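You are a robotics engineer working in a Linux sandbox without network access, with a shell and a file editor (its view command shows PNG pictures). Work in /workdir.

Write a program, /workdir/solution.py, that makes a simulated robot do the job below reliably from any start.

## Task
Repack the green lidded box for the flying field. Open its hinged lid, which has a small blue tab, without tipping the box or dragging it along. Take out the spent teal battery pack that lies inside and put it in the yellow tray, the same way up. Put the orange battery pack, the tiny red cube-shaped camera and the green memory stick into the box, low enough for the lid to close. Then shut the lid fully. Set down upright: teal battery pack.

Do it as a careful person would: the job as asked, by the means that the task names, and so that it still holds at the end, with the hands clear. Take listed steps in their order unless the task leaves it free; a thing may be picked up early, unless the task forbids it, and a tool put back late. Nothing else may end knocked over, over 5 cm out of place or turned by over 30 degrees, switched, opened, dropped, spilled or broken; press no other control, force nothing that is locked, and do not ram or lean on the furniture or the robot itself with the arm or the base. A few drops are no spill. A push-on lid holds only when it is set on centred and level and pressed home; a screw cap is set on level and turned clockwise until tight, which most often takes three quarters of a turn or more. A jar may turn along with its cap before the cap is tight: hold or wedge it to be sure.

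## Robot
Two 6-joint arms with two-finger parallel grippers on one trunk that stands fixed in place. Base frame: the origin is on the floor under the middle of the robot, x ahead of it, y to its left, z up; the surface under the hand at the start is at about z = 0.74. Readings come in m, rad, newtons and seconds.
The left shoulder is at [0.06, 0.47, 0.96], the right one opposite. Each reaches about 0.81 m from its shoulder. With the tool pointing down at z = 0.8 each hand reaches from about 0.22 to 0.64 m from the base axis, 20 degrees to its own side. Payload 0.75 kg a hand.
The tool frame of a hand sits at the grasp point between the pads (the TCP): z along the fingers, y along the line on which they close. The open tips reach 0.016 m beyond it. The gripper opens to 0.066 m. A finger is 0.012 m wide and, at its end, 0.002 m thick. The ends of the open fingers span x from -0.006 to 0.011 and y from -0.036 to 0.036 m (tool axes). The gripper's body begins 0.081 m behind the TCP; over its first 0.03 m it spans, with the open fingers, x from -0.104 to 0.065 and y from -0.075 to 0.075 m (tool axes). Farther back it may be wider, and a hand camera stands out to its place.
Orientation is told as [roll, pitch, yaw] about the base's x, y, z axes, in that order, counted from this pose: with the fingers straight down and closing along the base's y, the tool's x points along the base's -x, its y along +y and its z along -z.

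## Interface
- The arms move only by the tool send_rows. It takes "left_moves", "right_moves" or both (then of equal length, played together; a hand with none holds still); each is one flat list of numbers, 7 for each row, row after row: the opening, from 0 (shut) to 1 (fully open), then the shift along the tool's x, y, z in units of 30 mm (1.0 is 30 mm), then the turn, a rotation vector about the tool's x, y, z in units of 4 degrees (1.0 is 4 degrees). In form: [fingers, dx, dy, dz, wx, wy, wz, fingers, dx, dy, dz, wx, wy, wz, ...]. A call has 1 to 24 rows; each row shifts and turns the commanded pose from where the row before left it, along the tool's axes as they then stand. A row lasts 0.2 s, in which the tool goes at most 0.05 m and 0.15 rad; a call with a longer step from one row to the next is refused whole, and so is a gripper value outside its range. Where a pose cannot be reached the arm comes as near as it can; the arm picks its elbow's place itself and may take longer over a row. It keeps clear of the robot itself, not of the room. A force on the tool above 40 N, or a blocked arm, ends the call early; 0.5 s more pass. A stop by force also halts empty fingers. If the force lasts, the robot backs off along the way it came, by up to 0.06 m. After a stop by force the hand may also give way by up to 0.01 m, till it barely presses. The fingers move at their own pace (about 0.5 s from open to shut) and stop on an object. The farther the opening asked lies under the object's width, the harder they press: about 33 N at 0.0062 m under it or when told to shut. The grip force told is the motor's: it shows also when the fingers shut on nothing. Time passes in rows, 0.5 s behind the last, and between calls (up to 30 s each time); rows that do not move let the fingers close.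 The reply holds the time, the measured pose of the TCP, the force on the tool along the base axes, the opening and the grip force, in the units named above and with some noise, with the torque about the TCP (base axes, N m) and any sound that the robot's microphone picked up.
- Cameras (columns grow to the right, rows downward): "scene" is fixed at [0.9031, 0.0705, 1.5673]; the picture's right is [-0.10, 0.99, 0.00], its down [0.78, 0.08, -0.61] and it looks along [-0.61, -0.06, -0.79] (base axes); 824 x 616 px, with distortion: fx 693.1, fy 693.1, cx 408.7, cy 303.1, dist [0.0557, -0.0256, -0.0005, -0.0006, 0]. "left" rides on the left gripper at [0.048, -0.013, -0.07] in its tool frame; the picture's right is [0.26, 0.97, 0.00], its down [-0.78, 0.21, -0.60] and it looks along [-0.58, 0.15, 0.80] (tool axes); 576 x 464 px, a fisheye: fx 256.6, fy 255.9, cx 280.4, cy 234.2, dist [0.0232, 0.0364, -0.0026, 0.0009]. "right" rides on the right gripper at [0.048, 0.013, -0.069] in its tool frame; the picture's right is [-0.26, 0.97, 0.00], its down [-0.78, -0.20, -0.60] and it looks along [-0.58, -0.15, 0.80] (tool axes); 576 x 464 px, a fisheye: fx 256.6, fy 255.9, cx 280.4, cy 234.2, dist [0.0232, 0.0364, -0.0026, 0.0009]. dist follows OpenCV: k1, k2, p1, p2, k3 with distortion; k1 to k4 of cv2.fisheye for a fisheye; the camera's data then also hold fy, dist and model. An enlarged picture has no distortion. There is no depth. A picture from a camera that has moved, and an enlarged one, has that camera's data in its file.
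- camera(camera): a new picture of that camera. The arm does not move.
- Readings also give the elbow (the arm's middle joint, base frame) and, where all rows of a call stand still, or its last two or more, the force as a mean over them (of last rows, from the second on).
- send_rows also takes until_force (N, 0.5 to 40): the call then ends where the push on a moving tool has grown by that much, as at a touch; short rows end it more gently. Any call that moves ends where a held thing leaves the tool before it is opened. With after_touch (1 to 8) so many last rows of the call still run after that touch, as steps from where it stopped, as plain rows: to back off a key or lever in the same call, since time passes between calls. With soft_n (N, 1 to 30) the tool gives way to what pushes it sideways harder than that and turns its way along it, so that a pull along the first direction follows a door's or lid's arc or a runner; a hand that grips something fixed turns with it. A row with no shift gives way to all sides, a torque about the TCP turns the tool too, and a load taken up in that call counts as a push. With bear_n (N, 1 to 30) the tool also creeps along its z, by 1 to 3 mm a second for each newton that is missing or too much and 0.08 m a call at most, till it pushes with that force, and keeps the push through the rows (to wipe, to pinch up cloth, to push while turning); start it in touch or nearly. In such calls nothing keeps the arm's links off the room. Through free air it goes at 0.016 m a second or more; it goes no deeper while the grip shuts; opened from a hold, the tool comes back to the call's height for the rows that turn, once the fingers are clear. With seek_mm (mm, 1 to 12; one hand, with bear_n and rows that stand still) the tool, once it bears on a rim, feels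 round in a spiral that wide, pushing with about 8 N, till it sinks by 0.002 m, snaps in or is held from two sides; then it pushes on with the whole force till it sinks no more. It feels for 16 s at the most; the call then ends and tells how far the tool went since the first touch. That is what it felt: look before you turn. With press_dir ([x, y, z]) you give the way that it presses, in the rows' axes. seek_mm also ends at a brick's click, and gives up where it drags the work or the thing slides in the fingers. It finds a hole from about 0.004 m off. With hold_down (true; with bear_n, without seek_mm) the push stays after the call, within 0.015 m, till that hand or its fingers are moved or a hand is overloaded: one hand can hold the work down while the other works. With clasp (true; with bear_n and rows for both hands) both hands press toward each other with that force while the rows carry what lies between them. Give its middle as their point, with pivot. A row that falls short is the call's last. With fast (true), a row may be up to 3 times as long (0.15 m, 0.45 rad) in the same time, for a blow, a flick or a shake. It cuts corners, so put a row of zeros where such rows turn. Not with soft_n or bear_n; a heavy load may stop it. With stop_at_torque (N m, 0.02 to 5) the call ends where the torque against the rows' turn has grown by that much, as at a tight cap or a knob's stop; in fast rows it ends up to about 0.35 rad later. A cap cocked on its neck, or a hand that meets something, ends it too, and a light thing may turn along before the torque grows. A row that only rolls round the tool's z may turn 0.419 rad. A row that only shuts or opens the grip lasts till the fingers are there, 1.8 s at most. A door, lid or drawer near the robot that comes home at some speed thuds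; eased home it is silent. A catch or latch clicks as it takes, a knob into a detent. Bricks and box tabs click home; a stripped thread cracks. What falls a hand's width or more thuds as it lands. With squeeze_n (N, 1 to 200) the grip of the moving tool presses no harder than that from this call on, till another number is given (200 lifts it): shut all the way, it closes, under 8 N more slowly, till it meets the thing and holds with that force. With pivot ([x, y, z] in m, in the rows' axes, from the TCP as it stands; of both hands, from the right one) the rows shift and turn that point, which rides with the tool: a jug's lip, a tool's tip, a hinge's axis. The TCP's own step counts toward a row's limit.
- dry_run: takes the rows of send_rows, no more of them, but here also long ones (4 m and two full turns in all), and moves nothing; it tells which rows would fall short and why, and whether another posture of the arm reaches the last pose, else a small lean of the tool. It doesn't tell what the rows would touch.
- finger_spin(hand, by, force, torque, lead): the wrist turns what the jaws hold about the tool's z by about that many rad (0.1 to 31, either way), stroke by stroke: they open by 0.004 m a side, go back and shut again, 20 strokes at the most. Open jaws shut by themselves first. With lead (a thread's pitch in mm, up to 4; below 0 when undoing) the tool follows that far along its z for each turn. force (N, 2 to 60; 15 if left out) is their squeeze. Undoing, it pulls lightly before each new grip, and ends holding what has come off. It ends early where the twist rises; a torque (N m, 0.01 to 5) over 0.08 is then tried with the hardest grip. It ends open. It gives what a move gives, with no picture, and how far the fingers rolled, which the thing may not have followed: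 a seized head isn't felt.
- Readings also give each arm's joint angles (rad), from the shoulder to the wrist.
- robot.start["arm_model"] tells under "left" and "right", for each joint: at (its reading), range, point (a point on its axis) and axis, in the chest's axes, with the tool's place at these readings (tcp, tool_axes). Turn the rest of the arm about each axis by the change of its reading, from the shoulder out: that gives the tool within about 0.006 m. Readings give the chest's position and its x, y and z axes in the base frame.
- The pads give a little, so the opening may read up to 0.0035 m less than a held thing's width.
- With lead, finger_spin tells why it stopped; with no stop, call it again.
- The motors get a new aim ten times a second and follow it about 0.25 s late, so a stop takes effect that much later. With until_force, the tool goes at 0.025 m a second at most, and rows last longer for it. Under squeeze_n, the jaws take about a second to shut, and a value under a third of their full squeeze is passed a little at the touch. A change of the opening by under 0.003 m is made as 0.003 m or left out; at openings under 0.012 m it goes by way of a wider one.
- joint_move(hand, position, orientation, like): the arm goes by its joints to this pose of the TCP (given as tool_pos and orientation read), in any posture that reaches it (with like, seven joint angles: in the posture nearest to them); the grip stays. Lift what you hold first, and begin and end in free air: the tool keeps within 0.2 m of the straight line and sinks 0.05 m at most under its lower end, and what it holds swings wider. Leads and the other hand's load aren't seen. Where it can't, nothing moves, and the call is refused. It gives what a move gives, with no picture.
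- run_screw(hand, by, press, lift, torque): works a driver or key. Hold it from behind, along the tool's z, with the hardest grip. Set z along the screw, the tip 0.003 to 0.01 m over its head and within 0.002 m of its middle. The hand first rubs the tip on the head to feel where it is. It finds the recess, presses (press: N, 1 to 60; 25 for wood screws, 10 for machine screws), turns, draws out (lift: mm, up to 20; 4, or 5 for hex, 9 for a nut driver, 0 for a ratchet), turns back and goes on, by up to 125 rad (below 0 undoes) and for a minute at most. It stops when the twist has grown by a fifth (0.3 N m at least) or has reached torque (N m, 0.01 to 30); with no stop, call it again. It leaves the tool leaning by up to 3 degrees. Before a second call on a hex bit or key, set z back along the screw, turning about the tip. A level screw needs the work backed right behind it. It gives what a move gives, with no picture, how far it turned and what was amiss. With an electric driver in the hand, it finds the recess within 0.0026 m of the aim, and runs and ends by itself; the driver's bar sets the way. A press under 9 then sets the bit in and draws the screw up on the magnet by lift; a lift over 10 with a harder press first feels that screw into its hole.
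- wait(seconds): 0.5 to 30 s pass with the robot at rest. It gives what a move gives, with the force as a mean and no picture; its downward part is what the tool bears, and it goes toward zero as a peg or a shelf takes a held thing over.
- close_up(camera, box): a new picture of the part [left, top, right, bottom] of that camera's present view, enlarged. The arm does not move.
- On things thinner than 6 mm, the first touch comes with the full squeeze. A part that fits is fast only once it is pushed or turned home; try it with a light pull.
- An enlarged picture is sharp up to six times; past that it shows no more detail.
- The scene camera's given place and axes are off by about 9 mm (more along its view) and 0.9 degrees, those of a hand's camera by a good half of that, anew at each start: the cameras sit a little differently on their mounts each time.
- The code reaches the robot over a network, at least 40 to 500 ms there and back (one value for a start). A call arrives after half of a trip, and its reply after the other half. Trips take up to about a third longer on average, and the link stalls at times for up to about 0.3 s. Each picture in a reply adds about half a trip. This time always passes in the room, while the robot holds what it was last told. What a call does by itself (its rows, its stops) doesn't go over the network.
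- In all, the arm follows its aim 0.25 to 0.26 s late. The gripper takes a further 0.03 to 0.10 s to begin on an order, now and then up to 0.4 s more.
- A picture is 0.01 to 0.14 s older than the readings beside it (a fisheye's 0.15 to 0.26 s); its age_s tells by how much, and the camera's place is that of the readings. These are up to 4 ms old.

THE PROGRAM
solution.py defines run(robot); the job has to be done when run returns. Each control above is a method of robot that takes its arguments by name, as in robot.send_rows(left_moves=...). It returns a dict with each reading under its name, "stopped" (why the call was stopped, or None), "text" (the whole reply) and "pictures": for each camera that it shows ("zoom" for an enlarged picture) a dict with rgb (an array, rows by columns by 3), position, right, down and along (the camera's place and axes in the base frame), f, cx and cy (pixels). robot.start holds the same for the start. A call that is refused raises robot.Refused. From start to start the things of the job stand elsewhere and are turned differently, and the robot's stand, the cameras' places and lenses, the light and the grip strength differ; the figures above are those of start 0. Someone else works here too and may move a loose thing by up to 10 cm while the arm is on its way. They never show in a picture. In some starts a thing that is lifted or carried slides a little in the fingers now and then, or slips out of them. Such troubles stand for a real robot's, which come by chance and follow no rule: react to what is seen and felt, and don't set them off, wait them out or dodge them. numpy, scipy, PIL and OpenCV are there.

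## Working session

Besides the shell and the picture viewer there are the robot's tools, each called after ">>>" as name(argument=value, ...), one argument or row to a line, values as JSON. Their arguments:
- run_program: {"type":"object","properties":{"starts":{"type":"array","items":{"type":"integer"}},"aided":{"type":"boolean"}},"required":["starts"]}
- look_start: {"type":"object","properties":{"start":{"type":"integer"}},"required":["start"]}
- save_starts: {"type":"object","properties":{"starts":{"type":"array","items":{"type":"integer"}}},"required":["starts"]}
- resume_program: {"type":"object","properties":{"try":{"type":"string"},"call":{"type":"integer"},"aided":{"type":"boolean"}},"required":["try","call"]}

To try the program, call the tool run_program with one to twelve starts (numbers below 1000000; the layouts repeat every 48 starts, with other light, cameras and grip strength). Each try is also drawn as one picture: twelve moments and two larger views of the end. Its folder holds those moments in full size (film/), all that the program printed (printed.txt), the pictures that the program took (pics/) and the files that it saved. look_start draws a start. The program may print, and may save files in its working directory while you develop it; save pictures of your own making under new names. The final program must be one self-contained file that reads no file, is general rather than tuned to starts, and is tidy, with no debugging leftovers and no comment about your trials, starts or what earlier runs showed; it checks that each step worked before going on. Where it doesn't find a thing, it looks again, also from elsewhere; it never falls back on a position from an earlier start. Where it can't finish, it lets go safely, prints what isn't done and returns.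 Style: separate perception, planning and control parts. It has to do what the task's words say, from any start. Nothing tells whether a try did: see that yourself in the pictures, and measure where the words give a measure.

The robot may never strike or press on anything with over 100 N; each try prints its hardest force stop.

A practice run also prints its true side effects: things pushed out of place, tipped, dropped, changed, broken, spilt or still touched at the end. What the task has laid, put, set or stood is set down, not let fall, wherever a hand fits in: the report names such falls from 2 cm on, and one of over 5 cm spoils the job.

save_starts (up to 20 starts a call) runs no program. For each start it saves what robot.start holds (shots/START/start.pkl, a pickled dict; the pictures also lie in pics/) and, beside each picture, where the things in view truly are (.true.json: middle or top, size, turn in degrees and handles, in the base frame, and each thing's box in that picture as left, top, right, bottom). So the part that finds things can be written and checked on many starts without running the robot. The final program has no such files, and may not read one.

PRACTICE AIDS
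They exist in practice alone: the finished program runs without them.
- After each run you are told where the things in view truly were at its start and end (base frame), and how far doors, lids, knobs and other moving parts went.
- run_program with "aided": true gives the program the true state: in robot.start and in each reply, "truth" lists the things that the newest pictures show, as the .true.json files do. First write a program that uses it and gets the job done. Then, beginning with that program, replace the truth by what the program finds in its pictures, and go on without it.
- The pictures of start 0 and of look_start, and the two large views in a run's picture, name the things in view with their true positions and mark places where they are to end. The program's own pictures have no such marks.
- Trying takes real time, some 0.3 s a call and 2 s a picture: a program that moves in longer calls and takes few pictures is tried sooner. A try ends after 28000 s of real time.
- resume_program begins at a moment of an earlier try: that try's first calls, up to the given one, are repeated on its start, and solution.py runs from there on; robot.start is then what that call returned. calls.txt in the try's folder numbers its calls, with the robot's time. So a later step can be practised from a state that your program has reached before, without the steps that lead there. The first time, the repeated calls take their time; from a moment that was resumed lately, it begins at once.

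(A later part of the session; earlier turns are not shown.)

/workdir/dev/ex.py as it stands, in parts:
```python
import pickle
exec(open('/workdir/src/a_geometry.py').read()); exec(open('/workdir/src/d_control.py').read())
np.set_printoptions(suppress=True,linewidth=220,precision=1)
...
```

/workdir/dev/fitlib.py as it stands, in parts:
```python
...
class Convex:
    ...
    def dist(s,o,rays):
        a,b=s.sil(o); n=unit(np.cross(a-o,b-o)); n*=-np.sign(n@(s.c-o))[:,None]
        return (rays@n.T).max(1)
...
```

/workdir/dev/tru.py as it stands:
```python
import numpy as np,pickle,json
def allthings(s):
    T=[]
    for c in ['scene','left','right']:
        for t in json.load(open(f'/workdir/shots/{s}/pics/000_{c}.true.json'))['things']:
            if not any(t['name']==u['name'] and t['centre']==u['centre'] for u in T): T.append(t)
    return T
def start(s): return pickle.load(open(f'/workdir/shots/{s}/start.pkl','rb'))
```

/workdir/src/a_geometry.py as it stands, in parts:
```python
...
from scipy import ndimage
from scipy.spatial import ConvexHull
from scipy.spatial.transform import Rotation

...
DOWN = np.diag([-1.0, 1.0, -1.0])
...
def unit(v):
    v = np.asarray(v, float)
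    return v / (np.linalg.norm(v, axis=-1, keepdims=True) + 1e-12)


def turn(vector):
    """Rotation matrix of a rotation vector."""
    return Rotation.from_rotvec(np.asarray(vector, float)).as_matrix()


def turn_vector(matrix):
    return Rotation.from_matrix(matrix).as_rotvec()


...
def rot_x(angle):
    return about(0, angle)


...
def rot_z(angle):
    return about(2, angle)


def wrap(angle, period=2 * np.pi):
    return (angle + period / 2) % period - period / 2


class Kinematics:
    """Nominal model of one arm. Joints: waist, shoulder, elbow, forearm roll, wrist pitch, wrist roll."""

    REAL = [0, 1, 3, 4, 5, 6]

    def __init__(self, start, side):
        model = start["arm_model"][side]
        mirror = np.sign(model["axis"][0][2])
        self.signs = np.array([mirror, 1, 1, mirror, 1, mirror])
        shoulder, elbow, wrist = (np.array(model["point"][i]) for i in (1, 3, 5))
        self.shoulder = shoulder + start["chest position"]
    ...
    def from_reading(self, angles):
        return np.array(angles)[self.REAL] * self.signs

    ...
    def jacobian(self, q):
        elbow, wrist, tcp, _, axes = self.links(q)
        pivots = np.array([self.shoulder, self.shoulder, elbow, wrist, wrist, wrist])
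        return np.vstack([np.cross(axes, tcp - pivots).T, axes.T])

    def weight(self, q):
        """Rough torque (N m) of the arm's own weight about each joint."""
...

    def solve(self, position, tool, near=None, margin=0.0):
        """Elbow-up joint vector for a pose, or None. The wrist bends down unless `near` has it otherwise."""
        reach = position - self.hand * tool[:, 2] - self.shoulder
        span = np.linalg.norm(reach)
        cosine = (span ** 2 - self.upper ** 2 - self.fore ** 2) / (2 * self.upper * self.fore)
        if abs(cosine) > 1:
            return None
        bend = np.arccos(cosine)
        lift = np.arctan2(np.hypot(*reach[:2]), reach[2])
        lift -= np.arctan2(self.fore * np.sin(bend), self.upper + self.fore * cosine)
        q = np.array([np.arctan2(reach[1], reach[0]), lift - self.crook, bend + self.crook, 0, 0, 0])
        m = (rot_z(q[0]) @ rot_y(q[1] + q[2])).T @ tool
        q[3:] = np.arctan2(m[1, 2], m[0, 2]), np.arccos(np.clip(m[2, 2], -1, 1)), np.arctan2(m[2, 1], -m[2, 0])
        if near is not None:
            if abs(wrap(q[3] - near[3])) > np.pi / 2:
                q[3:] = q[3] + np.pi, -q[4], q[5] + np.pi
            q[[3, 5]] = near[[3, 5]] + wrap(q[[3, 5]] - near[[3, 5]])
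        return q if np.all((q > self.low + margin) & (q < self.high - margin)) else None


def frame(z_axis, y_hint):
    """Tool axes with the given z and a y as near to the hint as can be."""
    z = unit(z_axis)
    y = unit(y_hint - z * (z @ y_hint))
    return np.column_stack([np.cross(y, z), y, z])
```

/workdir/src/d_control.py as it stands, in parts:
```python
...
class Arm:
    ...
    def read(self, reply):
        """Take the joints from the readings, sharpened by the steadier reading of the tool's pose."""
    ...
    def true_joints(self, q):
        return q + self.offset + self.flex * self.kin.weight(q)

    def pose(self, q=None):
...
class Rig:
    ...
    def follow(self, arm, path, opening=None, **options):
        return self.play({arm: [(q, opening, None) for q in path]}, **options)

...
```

View /workdir/v/a.png

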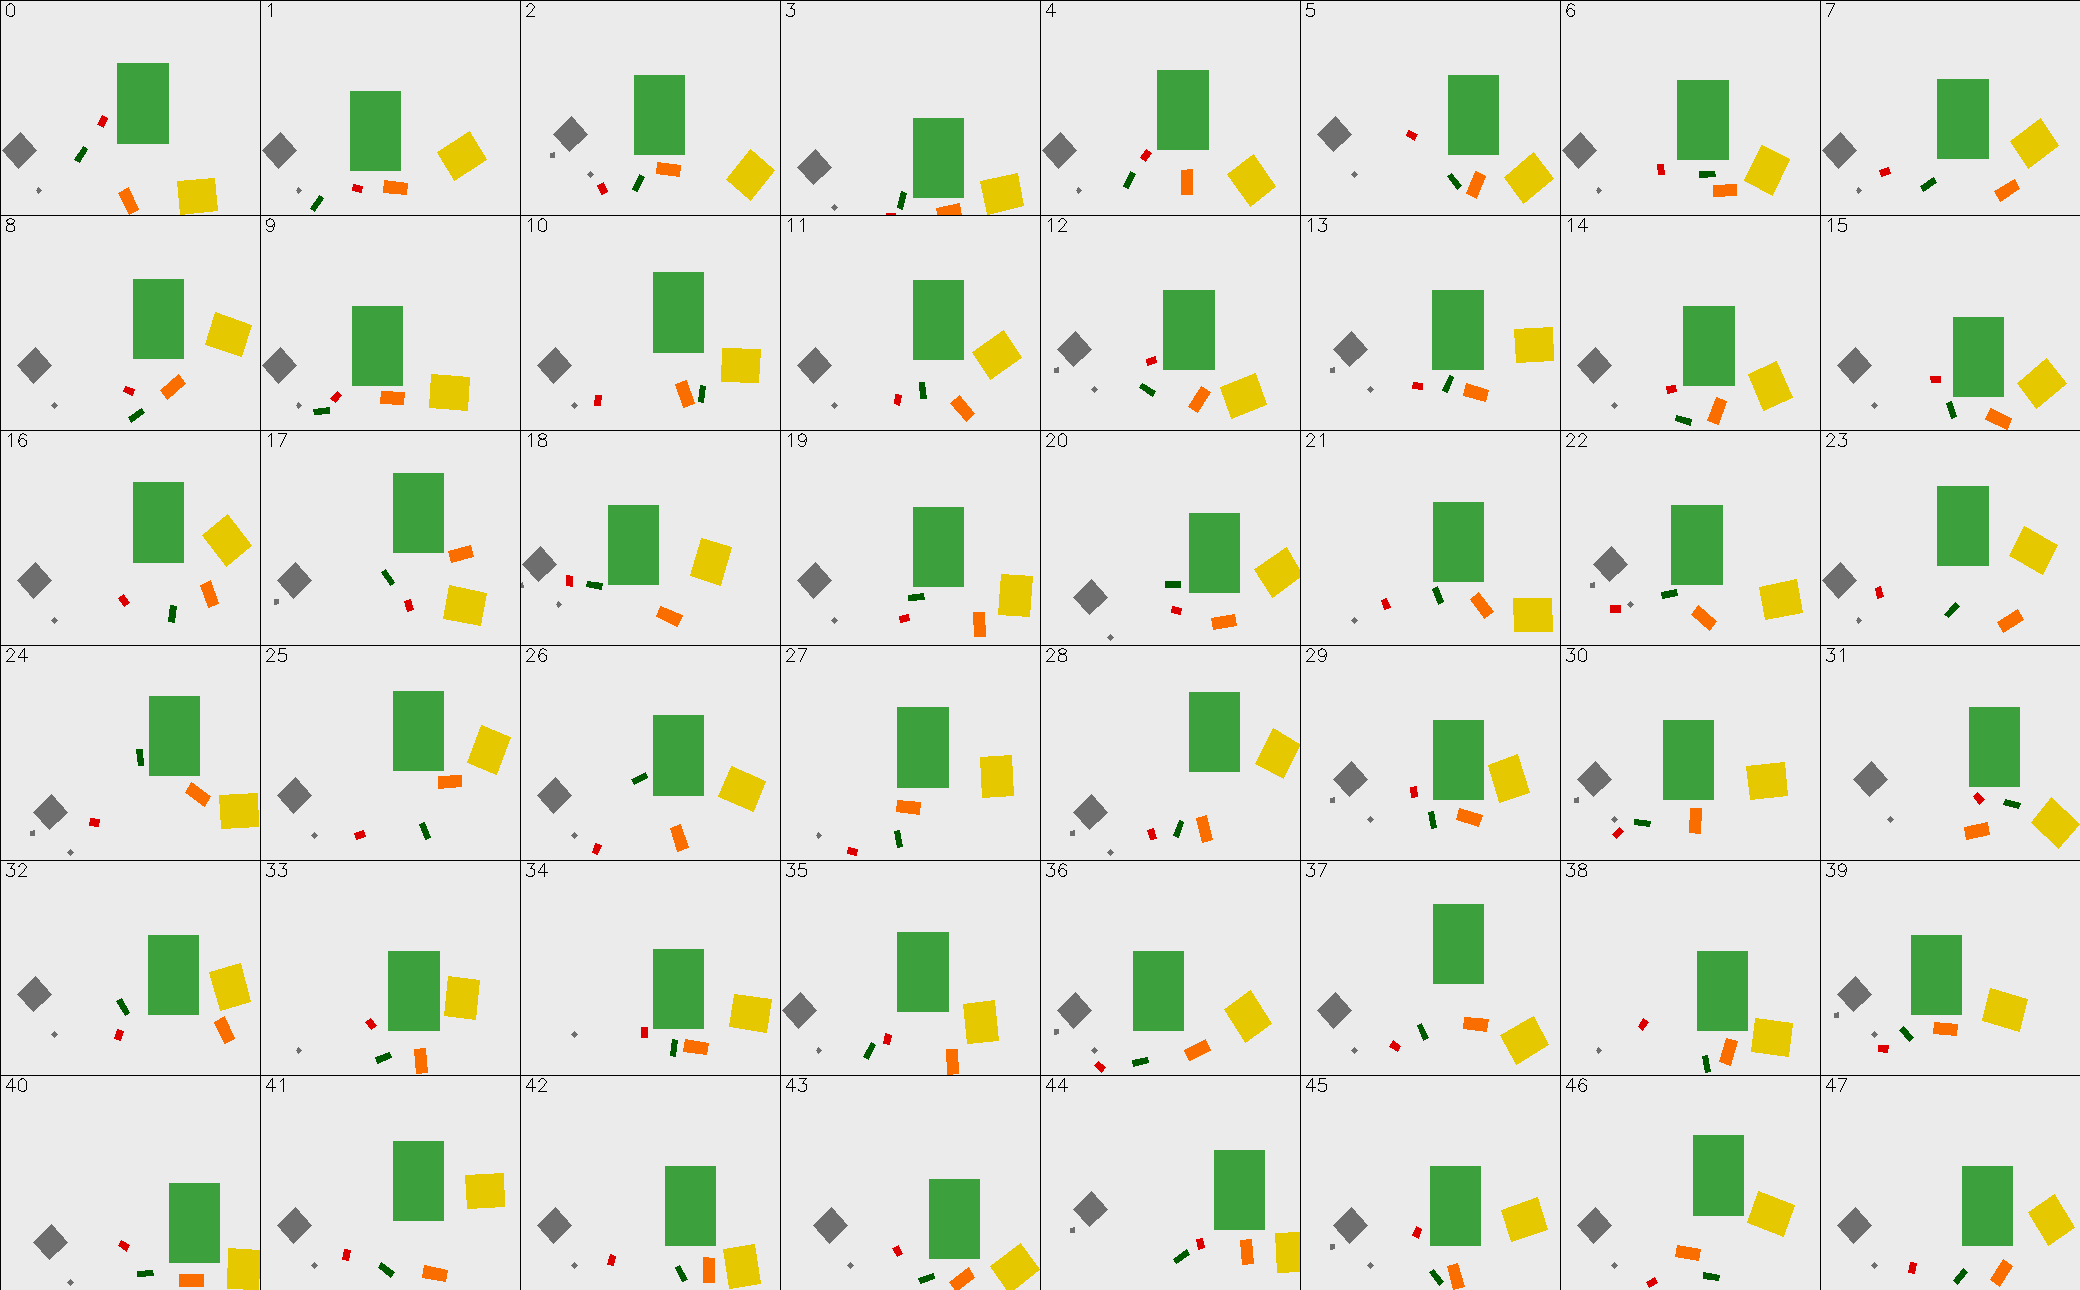

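View /workdir/v/b.png

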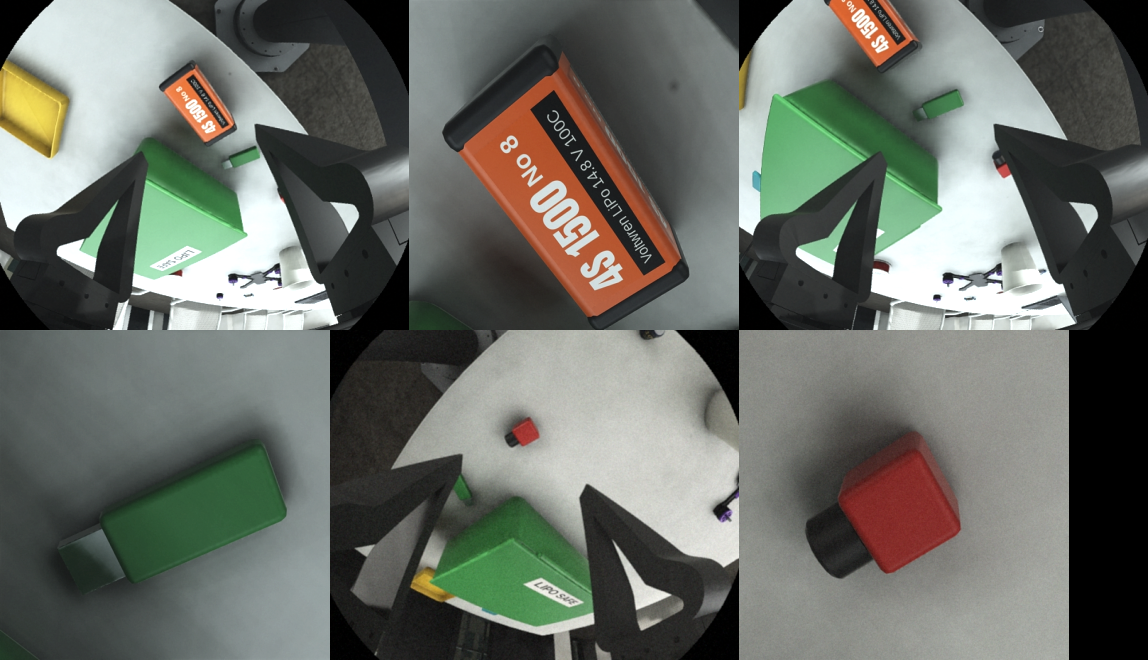

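```bash
cd /workdir; cp src/a_geometry.py dev/old_geometry.py; cp src/d_control.py dev/old_control.py; sed -i "s#/workdir/src/a_geometry.py#/workdir/dev/old_geometry.py#; s#/workdir/src/d_control.py#/workdir/dev/old_control.py#" dev/ex.py
python - <<'E'
s=open('/workdir/src/a_geometry.py').read()
i=s.index('\n\ndef frame(')
fr=s[i:]; s=s[:i]
s=s.replace('\n\nclass Kinematics:', fr.rstrip('\n')+'''


def block(low, high):
    """The corners of an upright block."""
    return np.array([[x, y, z] for x in (low[0], high[0]) for y in (low[1], high[1]) for z in (low[2], high[2])])


def rounded(half_x, half_y, radius, z):
    """The corners of a level rectangle with rounded corners."""
    return np.array([[sx * (half_x - radius * (1 - np.cos(a))), sy * (half_y - radius * (1 - np.sin(a))), z]
                     for sx in (-1, 1) for sy in (-1, 1) for a in np.linspace(0, np.pi / 2, 4)])


class Kinematics:''')
s=s.replace("from scipy.spatial import ConvexHull\n","")
s+='''

class ArmModel:
    """Where an arm truly is at given joint readings, by the errors that the pictures have shown so far."""

    OFFSET, FLEX, BASE, CAMERA = slice(0, 6), slice(6, 12), slice(12, 15), slice(15, 21)
    SPREAD = np.r_[[0.04] * 6, [0.006] * 6, [0.003] * 3, [0.0035] * 3, [0.007] * 3]

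    def __init__(self, start, side):
        self.side, self.kin = side, Kinematics(start, side)
        self.errors = np.zeros(len(self.SPREAD))

    def joints(self, reply):
        """The joint readings, sharpened by the steadier reading of the tool's pose."""
        q = self.kin.from_reading(reply[self.side + "_joint angles"])
        position, tool = self.kin.pose(q)
        told = Rotation.from_euler("xyz", reply[self.side + "_orientation"]).as_matrix() @ DOWN
        miss = np.r_[reply[self.side + "_tool_pos"] - position, turn_vector(told @ tool.T)]
        jac = self.kin.jacobian(q)
        return q + jac.T @ np.linalg.solve(jac @ jac.T + np.diag([0.01] * 3 + [0.1] * 3), miss)

    def bend(self, q):
        return self.errors[self.OFFSET] + self.errors[self.FLEX] * self.kin.weight(q)

    def links(self, q):
        """Elbow, wrist, TCP and tool axes, for any array of joint readings."""
        elbow, wrist, tcp, tool, _ = self.kin.links(q + self.bend(q))
        base = self.errors[self.BASE]
        return elbow + base, wrist + base, tcp + base, tool

    def pose(self, q):
        return self.links(q)[2:]

    def solve(self, position, tool, near=None, margin=0.03):
        """Joint readings at which the tool has this pose, or None."""
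        q = self.kin.solve(position - self.errors[self.BASE], tool, near)
        if q is None:
            return None
        q = q - self.bend(q)
        return q if np.all((q > self.kin.low + margin) & (q < self.kin.high - margin)) else None

    def line(self, q, position, tool=None, step=0.02):
        """Joint path from q on which the tool goes straight to a pose, or None if the arm cannot follow."""
        begin, axes = self.pose(q)
        swing = np.zeros(3) if tool is None else turn_vector(tool @ axes.T)
        count = int(max(np.linalg.norm(position - begin), 0.2 * np.linalg.norm(swing)) / step - 1e-6) + 1
        path = []
        for share in np.arange(1, count + 1) / count:
            q = self.solve(begin + share * (position - begin), turn(share * swing) @ axes, q)
            if q is None:
                return None
            path.append(q)
        return path
'''
s=s.replace('def solve(self, position, tool, near=None, margin=0.0):','def solve(self, position, tool, near=None):').replace("        return q if np.all((q > self.low + margin) & (q < self.high - margin)) else None\n","        return q\n")
open('/workdir/src/a_geometry.py','w').write(s)
E
python - <<'E'
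import pickle,numpy as np
st=pickle.load(open('/workdir/shots/13/start.pkl','rb'))
print(st.keys()); print(st['arm_model']['right'])
for k,p in st['pictures'].items(): print(k,{a:b for a,b in p.items() if a!='rgb'})
import cv2
im=[cv2.imread(f'/workdir/shots/{s}/pics/000_{c}.png') for s in (0,7,21,30) for c in('left','right')]
cv2.imwrite('/workdir/v/a.png',np.vstack([np.hstack([cv2.resize(i,(432,348),interpolation=cv2.INTER_AREA) for i in im[k:k+4]]) for k in(0,4)]))
E
```

```text
dict_keys(['stopped', 'text', 't', 'left_tool_pos', 'left_orientation', 'left_wrist_force', 'left_torque', 'left_width', 'left_grip_force', 'left_joint angles', 'left_elbow', 'right_tool_pos', 'right_orientation', 'right_wrist_force', 'right_torque', 'right_width', 'right_grip_force', 'right_joint angles', 'right_elbow', 'chest position', 'chest axes', 'pictures', 'arm_model'])
{'at': [0.86481, 0.04782, 0.0, 1.4289, 0.00262, 1.67447, 0.86411], 'range': [[-3.05433, 3.05433], [-1.81514, 1.22173], [0.0, 0.0], [0.03491, 3.10669], [-3.05433, 3.05433], [-1.8326, 2.19911], [-3.05433, 3.05433]], 'point': [[0.06, -0.47, -0.0481], [0.06, -0.47, 0.0], [0.06, -0.47, 0.0], [0.1079, -0.4138, 0.2968], [0.2371, -0.2623, 0.3156], [0.3017, -0.1866, 0.325], [0.3008, -0.1871, 0.2203]], 'axis': [[0.0, 0.0, 1.0], [-0.7609, 0.6488, 0.0], [0.0, 0.0, 0.0], [-0.7609, 0.6488, 0.0], [0.6459, 0.7576, 0.0939], [-0.7611, 0.6486, 0.0027], [-0.0082, -0.0055, -1.0]], 'slides': [False, False, False, False, False, False, False], 'tcp': [0.3001, -0.1877, 0.1253], 'tool_axes': [[-1.0, -0.0001, 0.0074], [-0.0002, 1.0, -0.0055], [-0.0074, -0.0055, -1.0]]}
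scene {'position': array([0.9354, 0.0238, 1.515 ]), 'right': array([-0.2275,  0.9738,  0.    ]), 'down': array([ 0.7015,  0.1639, -0.6935]), 'along': array([-0.6753, -0.1578, -0.7204]), 'f': 723.9, 'cx': 408.7, 'cy': 303.1, 'fy': 723.9, 'dist': array([ 0.0557, -0.0256, -0.0005, -0.0006,  0.    ]), 'model': 'radial', 'age_s': 0.095}
right {'position': array([ 0.2524, -0.1747,  1.1549]), 'right': array([ 0.256 ,  0.9666, -0.0061]), 'down': array([ 0.7801, -0.2029,  0.5919]), 'along': array([ 0.5708, -0.1563, -0.806 ]), 'f': 256.6, 'cx': 280.4, 'cy': 234.2, 'fy': 255.9, 'dist': array([ 0.0232,  0.0364, -0.0026,  0.0009]), 'model': 'fisheye', 'age_s': 0.228}
left {'position': array([0.2293, 0.0783, 1.1527]), 'right': array([-0.2545,  0.9669,  0.0135]), 'down': array([0.7802, 0.1971, 0.5938]), 'along': array([ 0.5715,  0.1617, -0.8045]), 'f': 256.6, 'cx': 280.4, 'cy': 234.2, 'fy': 255.9, 'dist': array([ 0.0232,  0.0364, -0.0026,  0.0009]), 'model': 'fisheye', 'age_s': 0.197}
```

View /workdir/v/a.png

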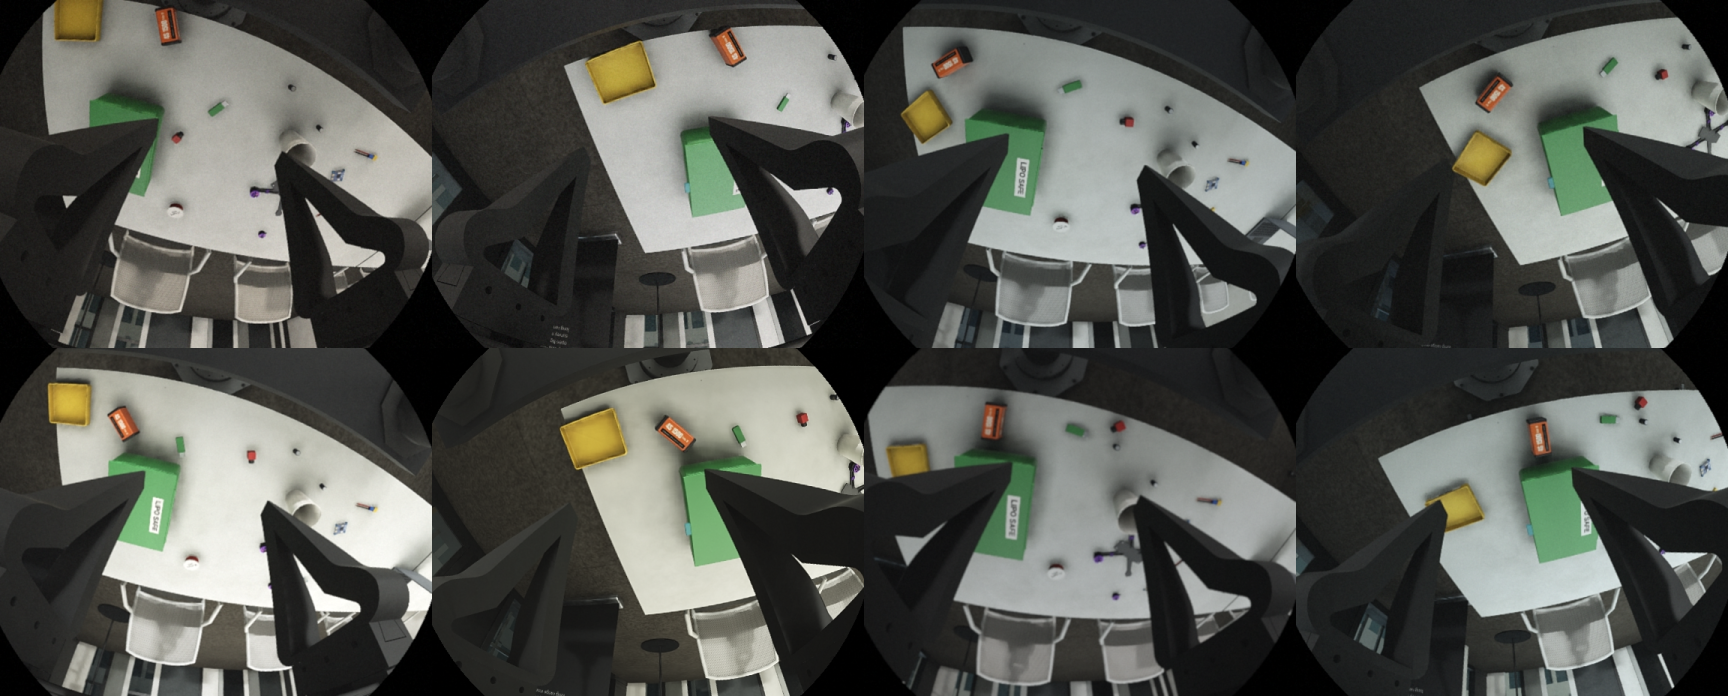

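```bash
cd /workdir; cat > src/b_perception.py <<'E'


# ----------------------------------------------------------------------------
# Perception
# ----------------------------------------------------------------------------

TABLE_Z = 0.74
BOX_HALF = np.array([0.12, 0.08])
BOX_HEIGHT, BOX_FLOOR, TRAY_FLOOR = 0.07, 0.004, 0.002
HINGE = np.array([0.0, 0.081, 0.071])
TAB = np.array([0.0, -0.086, 0.073])


class Part:
    """A convex piece of a thing. One with a `facing` is a face that shows only from that side."""

    def __init__(self, corners, hinged=False, facing=None):
        self.corners, self.hinged, self.facing = corners, hinged, facing
        self.low, self.high = corners.min(0), corners.max(0)

    def outline(self, eye):
        """The corners on the outline as seen from `eye`, in turn, or None."""
        toward = np.clip(eye, self.low, self.high) - eye
        if not toward.any() or (self.facing is not None and unit(toward) @ self.facing > -0.05):
            return None
        flat = (self.corners - eye) @ frame(toward, np.roll(toward, 1) + [0.3, -0.2, 0.1])
        order = cv2.convexHull((flat[:, :2] / flat[:, 2:]).astype(np.float32), returnPoints=False)
        return self.corners[order[:, 0]] if len(order) > 2 else None


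class Shape:
    """The coloured part of a thing, with its origin under its middle; `size` is that of the whole thing."""

    def __init__(self, colour, size, parts, symmetry=np.pi, capped=False):
        self.colour, self.size, self.parts = colour, np.array(size), parts
        self.symmetry, self.capped = symmetry, capped


def pack_shape(colour, height):
    x, y = 0.0315, 0.017
    faces = [Part(block([-x, -y, height], [x, y, height]), facing=Z)]
    faces += [Part(block([-x, s * y, 0.001], [x, s * y, height]), facing=s * Y) for s in (-1, 1)]
    return Shape(colour, (0.074, 0.035, height), faces, capped=True)


def finger_shape(width):
    """The ends of both fingers, in the tool frame."""
    sections = [(0.016, -0.0011, 0.0089, -0.0009, 0.0004), (-0.024, -0.0147, 0.0177, 0.0024, 0.0161)]
    corners = np.vstack([block([x0, y0 + width / 2, z], [x1, y1 + width / 2, z]) for z, x0, x1, y0, y1 in sections])
    return Shape("dark", (0.03, width, 0.04), [Part(corners * [1, s, 1]) for s in (-1, 1)])


SHAPES = {
    "box": Shape("green", (0.24, 0.16, 0.074), [
        Part(np.vstack([rounded(0.1186, 0.0786, 0.0104, 0.0), rounded(0.12, 0.08, 0.0104, BOX_HEIGHT)])),
        Part(block([-0.12, -0.161, 0.0], [0.12, 0.0, 0.0025]), hinged=True)], symmetry=2 * np.pi),
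    "tray": Shape("yellow", (0.12, 0.10, 0.02), [
        Part(np.vstack([rounded(0.058, 0.048, 0.008, 0.0), rounded(0.06, 0.05, 0.008, 0.02)]))]),
    "orange pack": pack_shape("orange", 0.038),
    "teal pack": pack_shape("teal", 0.044),
    "stick": Shape("green", (0.061, 0.017, 0.008), [
        Part(np.vstack([rounded(0.0185, 0.0085, 0.002, z) for z in (0.001, 0.007)]))]),
    "camera": Shape("red", (0.019, 0.019, 0.019), [
        Part(np.vstack([rounded(0.0095, 0.0095, 0.002, z) for z in (0.001, 0.018)]))], symmetry=np.pi / 2),
}


class Placed:
    """A shape at a pose: x, y, yaw and the angle of the lid, if it has one."""

    def __init__(self, shape, pose, floor=TABLE_Z):
        self.shape, self.pose, self.floor = shape, np.array(pose, float), floor
        self.origin, self.axes = np.array([pose[0], pose[1], floor]), rot_z(pose[2])
        self.hinge, self.lid_axes = self.origin + self.axes @ HINGE, self.axes @ rot_x(-pose[3])

    def point(self, local):
        return self.origin + np.asarray(local, float) @ self.axes.T

    def lid_point(self, local):
        """Where the point that has these box coordinates when the lid is shut is now."""
        return self.hinge + (np.asarray(local, float) - HINGE) @ self.lid_axes.T

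    def local(self, points):
        return (points - self.origin) @ self.axes

    def covers(self, point):
        return bool(np.all(abs(self.local(point)[:2]) < self.shape.size[:2] / 2))

    def outlines(self, eye):
        for part in self.shape.parts:
            origin, axes = (self.hinge, self.lid_axes) if part.hinged else (self.origin, self.axes)
            corners = part.outline((eye - origin) @ axes)
            if corners is not None:
                yield origin + corners @ axes.T, part.hinged

    def misses(self, eye, rays):
        """For each ray: its angle outside the outline, how far off the outline is there, and the angle's
        derivatives by a shift and a turn of the camera and by the pose."""
        miss, hinged = np.full(len(rays), 1.0), np.zeros(len(rays))
        normal, start, edge = np.tile(np.eye(3)[:, None], (1, len(rays), 1))
        for corners, on_lid in self.outlines(eye):
            starts, edges = corners - eye, np.roll(corners, -1, 0) - corners
            normals = unit(np.cross(edges, starts))
            angles = rays @ normals.T
            nearer = angles.max(1) < miss
            k = angles.argmax(1)[nearer]
            miss[nearer], hinged[nearer] = angles.max(1)[nearer], on_lid
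            normal[nearer], start[nearer], edge[nearer] = normals[k], starts[k], edges[k]
        across = np.cross(rays, edge)
        depth = (np.cross(start, edge) * across).sum(1) / ((across ** 2).sum(1) + 1e-15)
        depth = np.clip(depth, *np.sort([np.linalg.norm(p, axis=1) for p in (start, start + edge)], 0) * [[0.4], [1]])
        spot, pull = eye + rays * depth[:, None], normal / depth[:, None]
        by_yaw = np.cross(pull, spot - self.origin)[:, 2]
        by_lid = np.cross(spot - self.hinge, pull) @ self.axes[:, 0] * hinged
        return miss, depth, np.column_stack([pull, np.cross(rays, normal), -pull[:, :2], by_yaw, by_lid])


class Picture:
    """A white-balanced picture with its colour masks and its camera's place and lens."""

    HUES = {"red": (-22, 8, 0.5), "orange": (8, 30, 0.5), "yellow": (36, 66, 0.45),
            "green": (92, 162, 0.24), "teal": (172, 215, 0.2)}

    def __init__(self, data):
        u, _, vt = np.linalg.svd(np.column_stack([data["right"], data["down"], data["along"]]))
        self.eye, self.axes = np.array(data["position"], float), u @ vt
        self.focal, self.centre = np.array([data["f"], data["fy"]]), np.array([data["cx"], data["cy"]])
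        self.matrix = np.array([[data["f"], 0, data["cx"]], [0, data["fy"], data["cy"]], [0, 0, 1]])
        self.dist, self.fisheye = np.array(data["dist"], float), data["model"] == "fisheye"
        rgb = cv2.GaussianBlur(data["rgb"].astype(np.float32), (0, 0), 0.8)
        top = rgb.max(2)
        grey = top - rgb.min(2) < 0.25 * top
        self.rgb = rgb / np.median(rgb[grey & (top >= np.percentile(top[grey], 80))], 0)
        hue, saturation, self.value = cv2.split(cv2.cvtColor(self.rgb, cv2.COLOR_RGB2HSV))
        self.masks = {name: ((hue - low) % 360 < high - low) & (saturation > least) & (saturation * self.value > 0.05)
                      for name, (low, high, least) in self.HUES.items()}
        self.masks["table"] = (saturation < 0.24) & (self.value > 0.33)
        self.masks["dark"] = (saturation * self.value < 0.06) & (self.value < 0.33)
        rows, columns = np.indices(top.shape)
        self.usable = np.pad(np.ones(np.subtract(top.shape, 12), bool), 6)
        if self.fisheye:
            self.usable &= np.hypot(columns - self.centre[0], rows - self.centre[1]) < 1.06 * self.focal[0]

    def fisheye_radius(self, angle):
        return angle * np.polyval([*self.dist[::-1], 1.0], angle ** 2)

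    def rays(self, pixels):
        pixels = np.asarray(pixels, float).reshape(-1, 2)
        if not self.fisheye:
            flat = cv2.undistortPoints(pixels[:, None], self.matrix, self.dist)[:, 0]
            return unit(np.c_[flat, np.ones(len(flat))]) @ self.axes.T
        flat, table = (pixels - self.centre) / self.focal, np.linspace(0, 1.5, 150)
        angle = np.interp(np.linalg.norm(flat, axis=1), self.fisheye_radius(table), table)
        return np.c_[unit(flat) * np.sin(angle)[:, None], np.cos(angle)] @ self.axes.T

    def pixels(self, points):
        local = (np.reshape(points, (-1, 3)) - self.eye) @ self.axes
        angle = np.arctan2(np.hypot(local[:, 0], local[:, 1]), local[:, 2])
        if self.fisheye:
            return unit(local[:, :2]) * self.fisheye_radius(np.minimum(angle, 1.8))[:, None] * self.focal + self.centre
        radius = np.tan(np.minimum(angle, 0.9))
        radius *= np.polyval([*self.dist[[4, 1, 0]], 1.0], radius ** 2)
        return unit(local[:, :2]) * radius[:, None] * self.focal + self.centre

    def on_level(self, pixels, z):
        rays = self.rays(pixels)
        return self.eye + rays * ((z - self.eye[2]) / np.minimum(rays[:, 2:], -1e-3))

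    def sample(self, image, pixels):
        """The image's values at these pixels; zero outside the picture."""
        column, row = np.moveaxis(np.clip(np.rint(pixels).astype(int), 0, np.array(image.shape[::-1]) - 1), -1, 0)
        return image[row, column] * self.usable[row, column]

    def shows(self, mask, points):
        """The share of these points that fall on the mask."""
        return self.sample(self.masks[mask], self.pixels(points)).mean()

    def silhouette(self, placed, grown=0):
        image = np.zeros(self.value.shape, np.uint8)
        for corners, _ in placed.outlines(self.eye):
            rim = np.linspace(corners, np.roll(corners, -1, 0), 8, endpoint=False, axis=1)
            cv2.fillPoly(image, [np.rint(self.pixels(rim) * 8).astype(np.int32)], 1, shift=3)
        return cv2.dilate(image, disc(grown)) > 0

    def rim(self, mask, backdrop):
        """Points on the mask's border, to a part of a pixel, where one of the backdrops lies beyond it."""
        contours = cv2.findContours(mask.astype(np.uint8), cv2.RETR_EXTERNAL, cv2.CHAIN_APPROX_NONE)[0]
        points = np.vstack(contours)[:, 0]
        points = points[::len(points) // 400 + 1]
        slopes = np.gradient(cv2.GaussianBlur(mask.astype(np.float32), (0, 0), 2.0))
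        outward = -unit(np.column_stack([slope[points[:, 1], points[:, 0]] for slope in slopes[::-1]]))
        steps = np.arange(-2.5, 3.1, 0.5)
        across = (points[:, None] + outward[:, None] * steps[:, None]).astype(np.float32)
        profile = cv2.remap(self.rgb, across[..., 0], across[..., 1], cv2.INTER_LINEAR)
        inner, change = profile[:, :1], profile[:, -1:] - profile[:, :1]
        passed = np.clip(((profile - inner) * change).sum(2) / ((change ** 2).sum(2) + 1e-9), 0, 1)
        border = points + outward * (steps[-1] + 0.25 - 0.5 * passed.sum(1))[:, None]
        beyond = np.any([self.masks[name] for name in backdrop], 0)
        return border[self.sample(beyond, across[:, -1]) & self.sample(beyond, points + 4.5 * outward)]


def disc(radius):
    return cv2.getStructuringElement(cv2.MORPH_ELLIPSE, (2 * radius + 1,) * 2)


class Fit:
    """A shape's pose and the camera's error (shift, turn), fitted together to the rays along the shape's outline."""

    def __init__(self, placed, eye, rays, pixel, camera_spread, pose_spread):
        prior = np.zeros((10, 10))
        prior[:6, :6], prior[6:, 6:] = np.linalg.inv(camera_spread), np.diag(np.power(pose_spread, -2.0))
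        start, change = placed.pose, np.zeros(10)
        for reach in (30, 20, 12, 8, 5, 3, 2, 2, 1.5, 1.5, 1.5):
            miss, depth, slopes = placed.misses(eye + change[:3], rays @ turn(change[3:6]).T)
            noise = np.hypot(0.6 * pixel, 0.0004 / depth)
            weight = min(1.0, 24 / len(rays)) / noise ** 2 / (1 + (miss / (reach * noise)) ** 2) ** 2
            information = slopes.T @ (weight[:, None] * slopes) + prior
            change -= np.linalg.solve(information, slopes.T @ (weight * miss) + prior @ change)
            placed = Placed(placed.shape, start + change[6:], placed.floor)
        self.placed, self.camera, self.spread = placed, change[:6], np.linalg.inv(information)
        self.agreement = np.mean(abs(miss) < 2.5 * noise)
        self.strain = change[:6] @ prior[:6, :6] @ change[:6]


class World:
    """Kalman filter over the poses of the things and the errors of the cameras and arms."""

    SCENE, SHAKE = slice(0, 6), slice(6, 12)
    SCENE_SPREAD = np.r_[[0.008] * 3, [0.012] * 3]
    SHAKE_SPREAD = np.r_[[0.0007] * 3, [0.0025] * 3]

    def __init__(self, models):
        spreads = [self.SCENE_SPREAD, self.SHAKE_SPREAD] + [model.SPREAD for model in models]
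        spreads += [np.ones(4)] * (len(SHAPES) + 1)
        ends = np.cumsum([len(spread) for spread in spreads])
        slots = [slice(begin, end) for begin, end in zip(ends[1:], ends[2:])]
        self.slots = dict(zip([*models, *SHAPES, "sighting"], slots))
        self.mean, self.spread = np.zeros(ends[-1]), np.diag(np.concatenate(spreads) ** 2)
        for model in models:
            model.errors = self.mean[self.slots[model]]
        self.floors = {}
        self.clutter = Clutter()

    def __contains__(self, name):
        return name in self.floors

    def __getitem__(self, name):
        return Placed(SHAPES[name], self.mean[self.slots[name]], self.floors[name])

    def forget(self, name):
        self.floors.pop(name, None)

    def reset(self, slot, mean, spread):
        self.spread[slot], self.spread[:, slot] = 0.0, 0.0
        self.mean[slot], self.spread[slot, slot] = mean, np.diag(np.square(spread))

    def expect(self, name, pose, floor):
        """The robot has just put a thing about here."""
        self.floors[name] = floor
        self.reset(self.slots[name], pose, [0.005, 0.005, 0.1, 1e-3])

    def disturb(self, name, lid=None):
        """The robot has touched a thing, and may have left its lid at about this angle."""
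        slot = self.slots[name]
        self.spread[slot, slot] += np.diag(np.square([0.004, 0.004, 0.03, 0.0]))
        if lid is not None:
            self.reset(slice(slot.stop - 1, slot.stop), lid, [0.2])

    def floor_under(self, picture, pixel, height):
        """Where a thing of this height that shows at this pixel stands, and what it stands in."""
        spot = picture.on_level(pixel, TABLE_Z + 0.8 * height)[0]
        if "box" in self and self["box"].pose[3] > 0.5 and self["box"].covers(spot):
            return spot, TABLE_Z + BOX_FLOOR, ["green"]
        if "tray" in self and self["tray"].covers(spot):
            return spot, TABLE_Z + TRAY_FLOOR, ["yellow"]
        return spot, TABLE_Z, []

    def observe(self, data, model=None, q=None, width=None, carried=None):
        """Learn from a picture of the scene camera, or of the camera on this arm. Returns the Picture;
        its `found` names the things that it showed."""
        picture = Picture(data)
        view = View(self, picture, model, q)
        if model and not carried:
            self.find_fingers(view, width)
        taken = np.zeros(picture.value.shape, bool)
        picture.found = []
        for name in SHAPES:
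            if name != carried and self.find(name, view, ~taken):
                picture.found.append(name)
            if name == "box" and name in self:
                box = picture.silhouette(self[name], 3)
                taken = picture.masks["green"] & box | picture.silhouette(tab_of(self[name]), 4)
        if not carried:
            self.clutter.add(picture, [self[name] for name in self.floors])
        return picture

    def find_fingers(self, view, width):
        """The fingertips in the picture show how the camera sits on the hand."""
        picture, slot = view.picture, self.slots[view.model]
        position, tool = view.model.pose(view.q)
        rim = picture.rim(picture.value < 0.42, ["table", "green", "yellow"])
        rays, eye = picture.rays(rim) @ tool, (picture.eye - position) @ tool
        fingers = Placed(finger_shape(width), np.zeros(4), 0.0)
        mount = np.eye(len(self.mean))[slot][ArmModel.CAMERA]
        spread = mount @ self.spread @ mount.T
        tips = unit([[0.004, s * width / 2, 0.016] for s in (-1, 1)] - eye)
        near = (rays @ tips.T).max(1) > np.cos(0.17)
        near &= abs(fingers.misses(eye, rays)[0]) < 0.02 + 25 * np.sqrt(np.diag(spread)[:3].min())
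        if near.sum() > 50:
            fit = Fit(fingers, eye, rays[near], 1 / picture.focal[0], spread, [1e-4, 1e-4, 1e-3, 1e-3])
            if fit.agreement > 0.8 and fit.strain < 25:
                self.absorb(fit, mount, spread)
                view.update()

    def find(self, name, view, free):
        """Look for a thing among the patches of its colour, and take in the best sighting."""
        shape, picture = SHAPES[name], view.picture
        mask = picture.masks[shape.colour] & picture.usable & free
        count, labels, stats, middles = cv2.connectedComponentsWithStats(
            cv2.morphologyEx(mask.astype(np.uint8), cv2.MORPH_CLOSE, disc(2)))
        best, best_score = None, 0.0
        for label in 1 + np.argsort(-stats[1:, cv2.CC_STAT_AREA])[:5]:
            spot, floor, holder = self.floor_under(picture, middles[label], shape.size[2])
            if name in ("box", "tray"):
                floor, holder = TABLE_Z, []
            share = stats[label, cv2.CC_STAT_AREA] * (np.linalg.norm(spot - picture.eye) / picture.focal[0]) ** 2
            share /= shape.size[0] * shape.size[1]
            if not (0.1 < share < 4 and Clutter.spans(spot)):
                continue
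            patch = labels == label
            if name == "box":
                patch = mask & (cv2.dilate(patch.astype(np.uint8), disc(0)) > 0)
            rim = picture.rim(patch, ["table"] + ["dark"] * shape.capped + holder * (name != "stick"))
            if len(rim) < 12:
                continue
            for guess, pose_spread in self.guesses(name, spot, floor):
                fit = Fit(guess, picture.eye, picture.rays(rim), 1 / picture.focal[0], view.spread, pose_spread)
                score = view.score(fit, patch)
                if score > best_score + 0.03:
                    best, best_score = fit, score
                if score > 0.85:
                    break
        if best is None:
            return False
        self.take_in(name, best, view)
        return True

    def guesses(self, name, spot, floor):
        """Poses to start a fit from: the last known one, then turned ones at the spot where the colour shows."""
        shape, lid, lid_spread = SHAPES[name], 0.0, 1e-3
        if name in self:
            last = self[name]
            lid, lid_spread = last.pose[3], np.sqrt(np.diag(self.spread)[self.slots[name]][3])
            if np.linalg.norm((last.origin - spot)[:2]) < 0.06 + shape.size[0] / 2:
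                for angle in [lid] + [0.1, 0.7, 1.3, 1.8] * int(lid_spread > 0.1):
                    yield Placed(shape, [*last.pose[:3], angle], floor), [0.03, 0.03, 0.3, lid_spread]
        for yaw in np.arange(0, min(shape.symmetry, np.pi), np.pi / 4):
            yaw += last.pose[2] if name in self else 0.0
            yield Placed(shape, [*spot[:2], yaw, lid], floor), [0.03, 0.03, 0.5, lid_spread]

    def absorb(self, fit, slopes, spread):
        """Hand what a fit found out about the camera on to all that the camera's place depends on."""
        gain = self.spread @ slopes.T @ np.linalg.inv(spread)
        self.mean += gain @ fit.camera
        self.spread -= gain @ (spread - fit.spread[:6, :6]) @ gain.T
        return gain

    def take_in(self, name, fit, view):
        """Merge a sighting with what was known of the thing or, if the thing has moved, put it in its stead."""
        new, old = self.slots["sighting"], self.slots[name]
        gain = self.absorb(fit, view.slopes, view.spread)
        self.mean[new], self.spread[:, new] = fit.placed.pose, gain @ fit.spread[:6, 6:]
        self.spread[new] = self.spread[:, new].T
        self.spread[new, new] = fit.spread[6:, 6:]
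        if name in self:
            slopes = np.eye(len(self.mean))[new][:3] - np.eye(len(self.mean))[old][:3]
            gap = slopes @ self.mean
            gap[2] = wrap(gap[2], min(SHAPES[name].symmetry, np.pi))
            self.mean[new][2] = self.mean[old][2] + gap[2]
            slack = 0.0004 * np.array([1, 1, 2 / SHAPES[name].size[0]])
            gap_spread = slopes @ self.spread @ slopes.T + np.diag(slack ** 2)
            if gap @ np.linalg.solve(gap_spread, gap) < 20:
                gain = self.spread @ slopes.T @ np.linalg.inv(gap_spread)
                self.mean -= gain @ gap
                self.spread -= gain @ gap_spread @ gain.T
        self.mean[old], self.spread[old] = self.mean[new], self.spread[new]
        self.spread[:, old] = self.spread[:, new]
        self.floors[name] = fit.placed.floor
        view.update(fit.camera)


class View:
    """Keeps a picture's camera where the filter believes it to be, and tells how sure that is."""

    def __init__(self, world, picture, model, q):
        self.world, self.picture, self.model, self.q = world, picture, model, q
        self.told = picture.eye, picture.axes
        world.reset(world.SHAKE, 0.0, world.SHAKE_SPREAD * (1.0 if model else 0.2))
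        self.update()

    def place(self):
        """The camera's position and axes by the filter's present mean."""
        (eye, axes), mean = self.told, self.world.mean
        if self.model:
            (told, told_tool), (position, tool) = self.model.kin.pose(self.q), self.model.pose(self.q)
            mount = self.model.errors[ArmModel.CAMERA]
            eye = position + tool @ ((eye - told) @ told_tool + mount[:3])
            axes = tool @ turn(mount[3:]) @ told_tool.T @ axes
        error = mean[World.SHAKE] + (0.0 if self.model else mean[World.SCENE])
        return eye + error[:3], turn(error[3:]) @ axes

    def update(self, fitted=None):
        """Follow a change of the mean. What it lacks of a fitted correction is put down to this picture alone."""
        world, picture = self.world, self.picture
        if fitted is not None:
            eye, axes = self.place()
            world.mean[World.SHAKE] += np.r_[picture.eye + fitted[:3] - eye,
                                             turn_vector(turn(fitted[3:]) @ picture.axes @ axes.T)]
        picture.eye, picture.axes = self.place()
        self.slopes = np.zeros((6, len(world.mean)))
        self.slopes[:, World.SHAKE] = np.eye(6)
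        for index in range(len(world.mean))[world.slots[self.model] if self.model else World.SCENE]:
            world.mean[index] += 1e-5
            eye, axes = self.place()
            world.mean[index] -= 1e-5
            self.slopes[:, index] = np.r_[eye - picture.eye, turn_vector(axes @ picture.axes.T)] / 1e-5
        self.spread = self.slopes @ world.spread @ self.slopes.T

    def score(self, fit, patch):
        """How well a fit explains a patch of colour, from 0 (not at all) to 1."""
        picture = self.picture
        place = picture.eye, picture.axes
        picture.eye, picture.axes = place[0] + fit.camera[:3], turn(fit.camera[3:]) @ place[1]
        inside, grown = picture.silhouette(fit.placed) & picture.usable, picture.silhouette(fit.placed, 2)
        picture.eye, picture.axes = place
        core = cv2.erode(inside.astype(np.uint8), disc(2)) > 0
        spilt = (patch & ~grown).sum() / patch.sum()
        filled = (patch & inside).sum() / max(inside.sum(), 1)
        bare = (core & picture.masks["table"] & ~patch).sum() / max(core.sum(), 1)
        if fit.agreement < 0.6 or spilt > 0.25 or filled < 0.25 or bare > 0.3 or fit.strain > 30:
            return 0.0
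        return fit.agreement * (1 - spilt) * (1 - 0.5 * bare) * min(1.0, 0.6 + 0.6 * filled)


def tab_of(box):
    corners = block(TAB - HINGE - [0.016, 0.007, 0.004], TAB - HINGE + [0.016, 0.007, 0.004])
    return Placed(Shape("teal", (0.03, 0.012, 0.006), [Part(corners, hinged=True)]), box.pose)


class Clutter:
    @staticmethod
    def spans(spot):
        return 0.1 < spot[0] < 0.85 and abs(spot[1]) < 0.55

    def add(self, picture, known):
        pass
E
cat > dev/load.py <<'E'
import pickle,time,sys,json,glob
for _f in sorted(glob.glob('/workdir/src/[a-e]_*.py')):
    exec(compile(open(_f).read(),_f,'exec'))
from tru import allthings,start
np.set_printoptions(suppress=True,linewidth=220,precision=1)
NAMES={'box':'battery safe','tray':'yellow reject tray','orange pack':'battery pack','camera':'mini camera','stick':'memory stick'}
def draw(pic,world,scale=1):
    im=np.ascontiguousarray(np.clip(pic.rgb[...,::-1]*200,0,255).astype('uint8')); im=cv2.resize(im,None,fx=scale,fy=scale,interpolation=cv2.INTER_CUBIC)
    for n in world.floors:
        for c,_ in world[n].outlines(pic.eye):
            rim=np.linspace(c,np.roll(c,-1,0),8,endpoint=False,axis=1)
            cv2.polylines(im,[np.rint(((pic.pixels(rim)+.5)*scale-.5)*8).astype(np.int32)],True,(255,0,255) if n in pic.found else (255,255,0),1,cv2.LINE_AA,3)
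    return im
def errs(world,T,rel=True):
    out={}
    for n,t in NAMES.items():
        if t not in T: continue
        if n not in world: out[n]=None; continue
        p=world[n].pose; out[n]=np.r_[(p[:2]-T[t]['centre'][:2])*1e3,np.degrees(wrap(p[2]-rad(T[t]['yaw']),min(np.pi,SHAPES[n].symmetry)))]
    return out
E
cat > dev/tp.py <<'E'
from load import *
S=[int(a) for a in sys.argv[1:]] or range(48); ims=[]
for s in S:
    st=start(s); T={t['name']:t for t in allthings(s)}; M={k:ArmModel(st,k) for k in('left','right')}; w=World(list(M.values())); t0=time.time()
    P=[w.observe(st['pictures']['scene'])]; ims.append(draw(P[-1],w))
    for k,m in M.items(): P.append(w.observe(st['pictures'][k],m,m.joints(st),st[k+'_width'])); ims.append(draw(P[-1],w))
    e=errs(w,T); b=e['box'] if e['box'] is not None else np.zeros(3)
    print(s,'%.1fs'%(time.time()-t0),'|'.join(''.join(n[:2] for n in p.found).ljust(10) for p in P),*[f"{n[:2]} "+('--' if v is None else '%.0f,%.0f,%.0f'%tuple(v-(b if n!='box' else 0))) for n,v in e.items()],'teal' if 'teal pack' in w else '')
if len(S)<=3: cv2.imwrite('../v/a.png',np.vstack([np.hstack([cv2.resize(i,(int(i.shape[1]*464/i.shape[0]),464),interpolation=cv2.INTER_AREA) for i in ims[k:k+3]]) for k in range(0,len(ims),3)]))
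E
mv src/d_control.py src/x_control.py; cd dev; python tp.py 0 7 13
```

```text
0 0.8s botrorstca|botrorstca|botrorst   bo -7,6,-1 tr -14,-3,-2 or -3,4,-1 ca 7,-12,17 st 10,-7,-2 
7 0.7s botrorstca|botrorstca|botrorstca bo 8,-10,1 tr 7,17,1 or 2,10,1 ca -19,14,-43 st -13,15,2 
13 0.7s botrorca  |botrorstca|botrorstca bo -1,-20,1 tr 6,6,-2 or 8,8,-3 ca 11,12,-9 st 4,9,-1 
```

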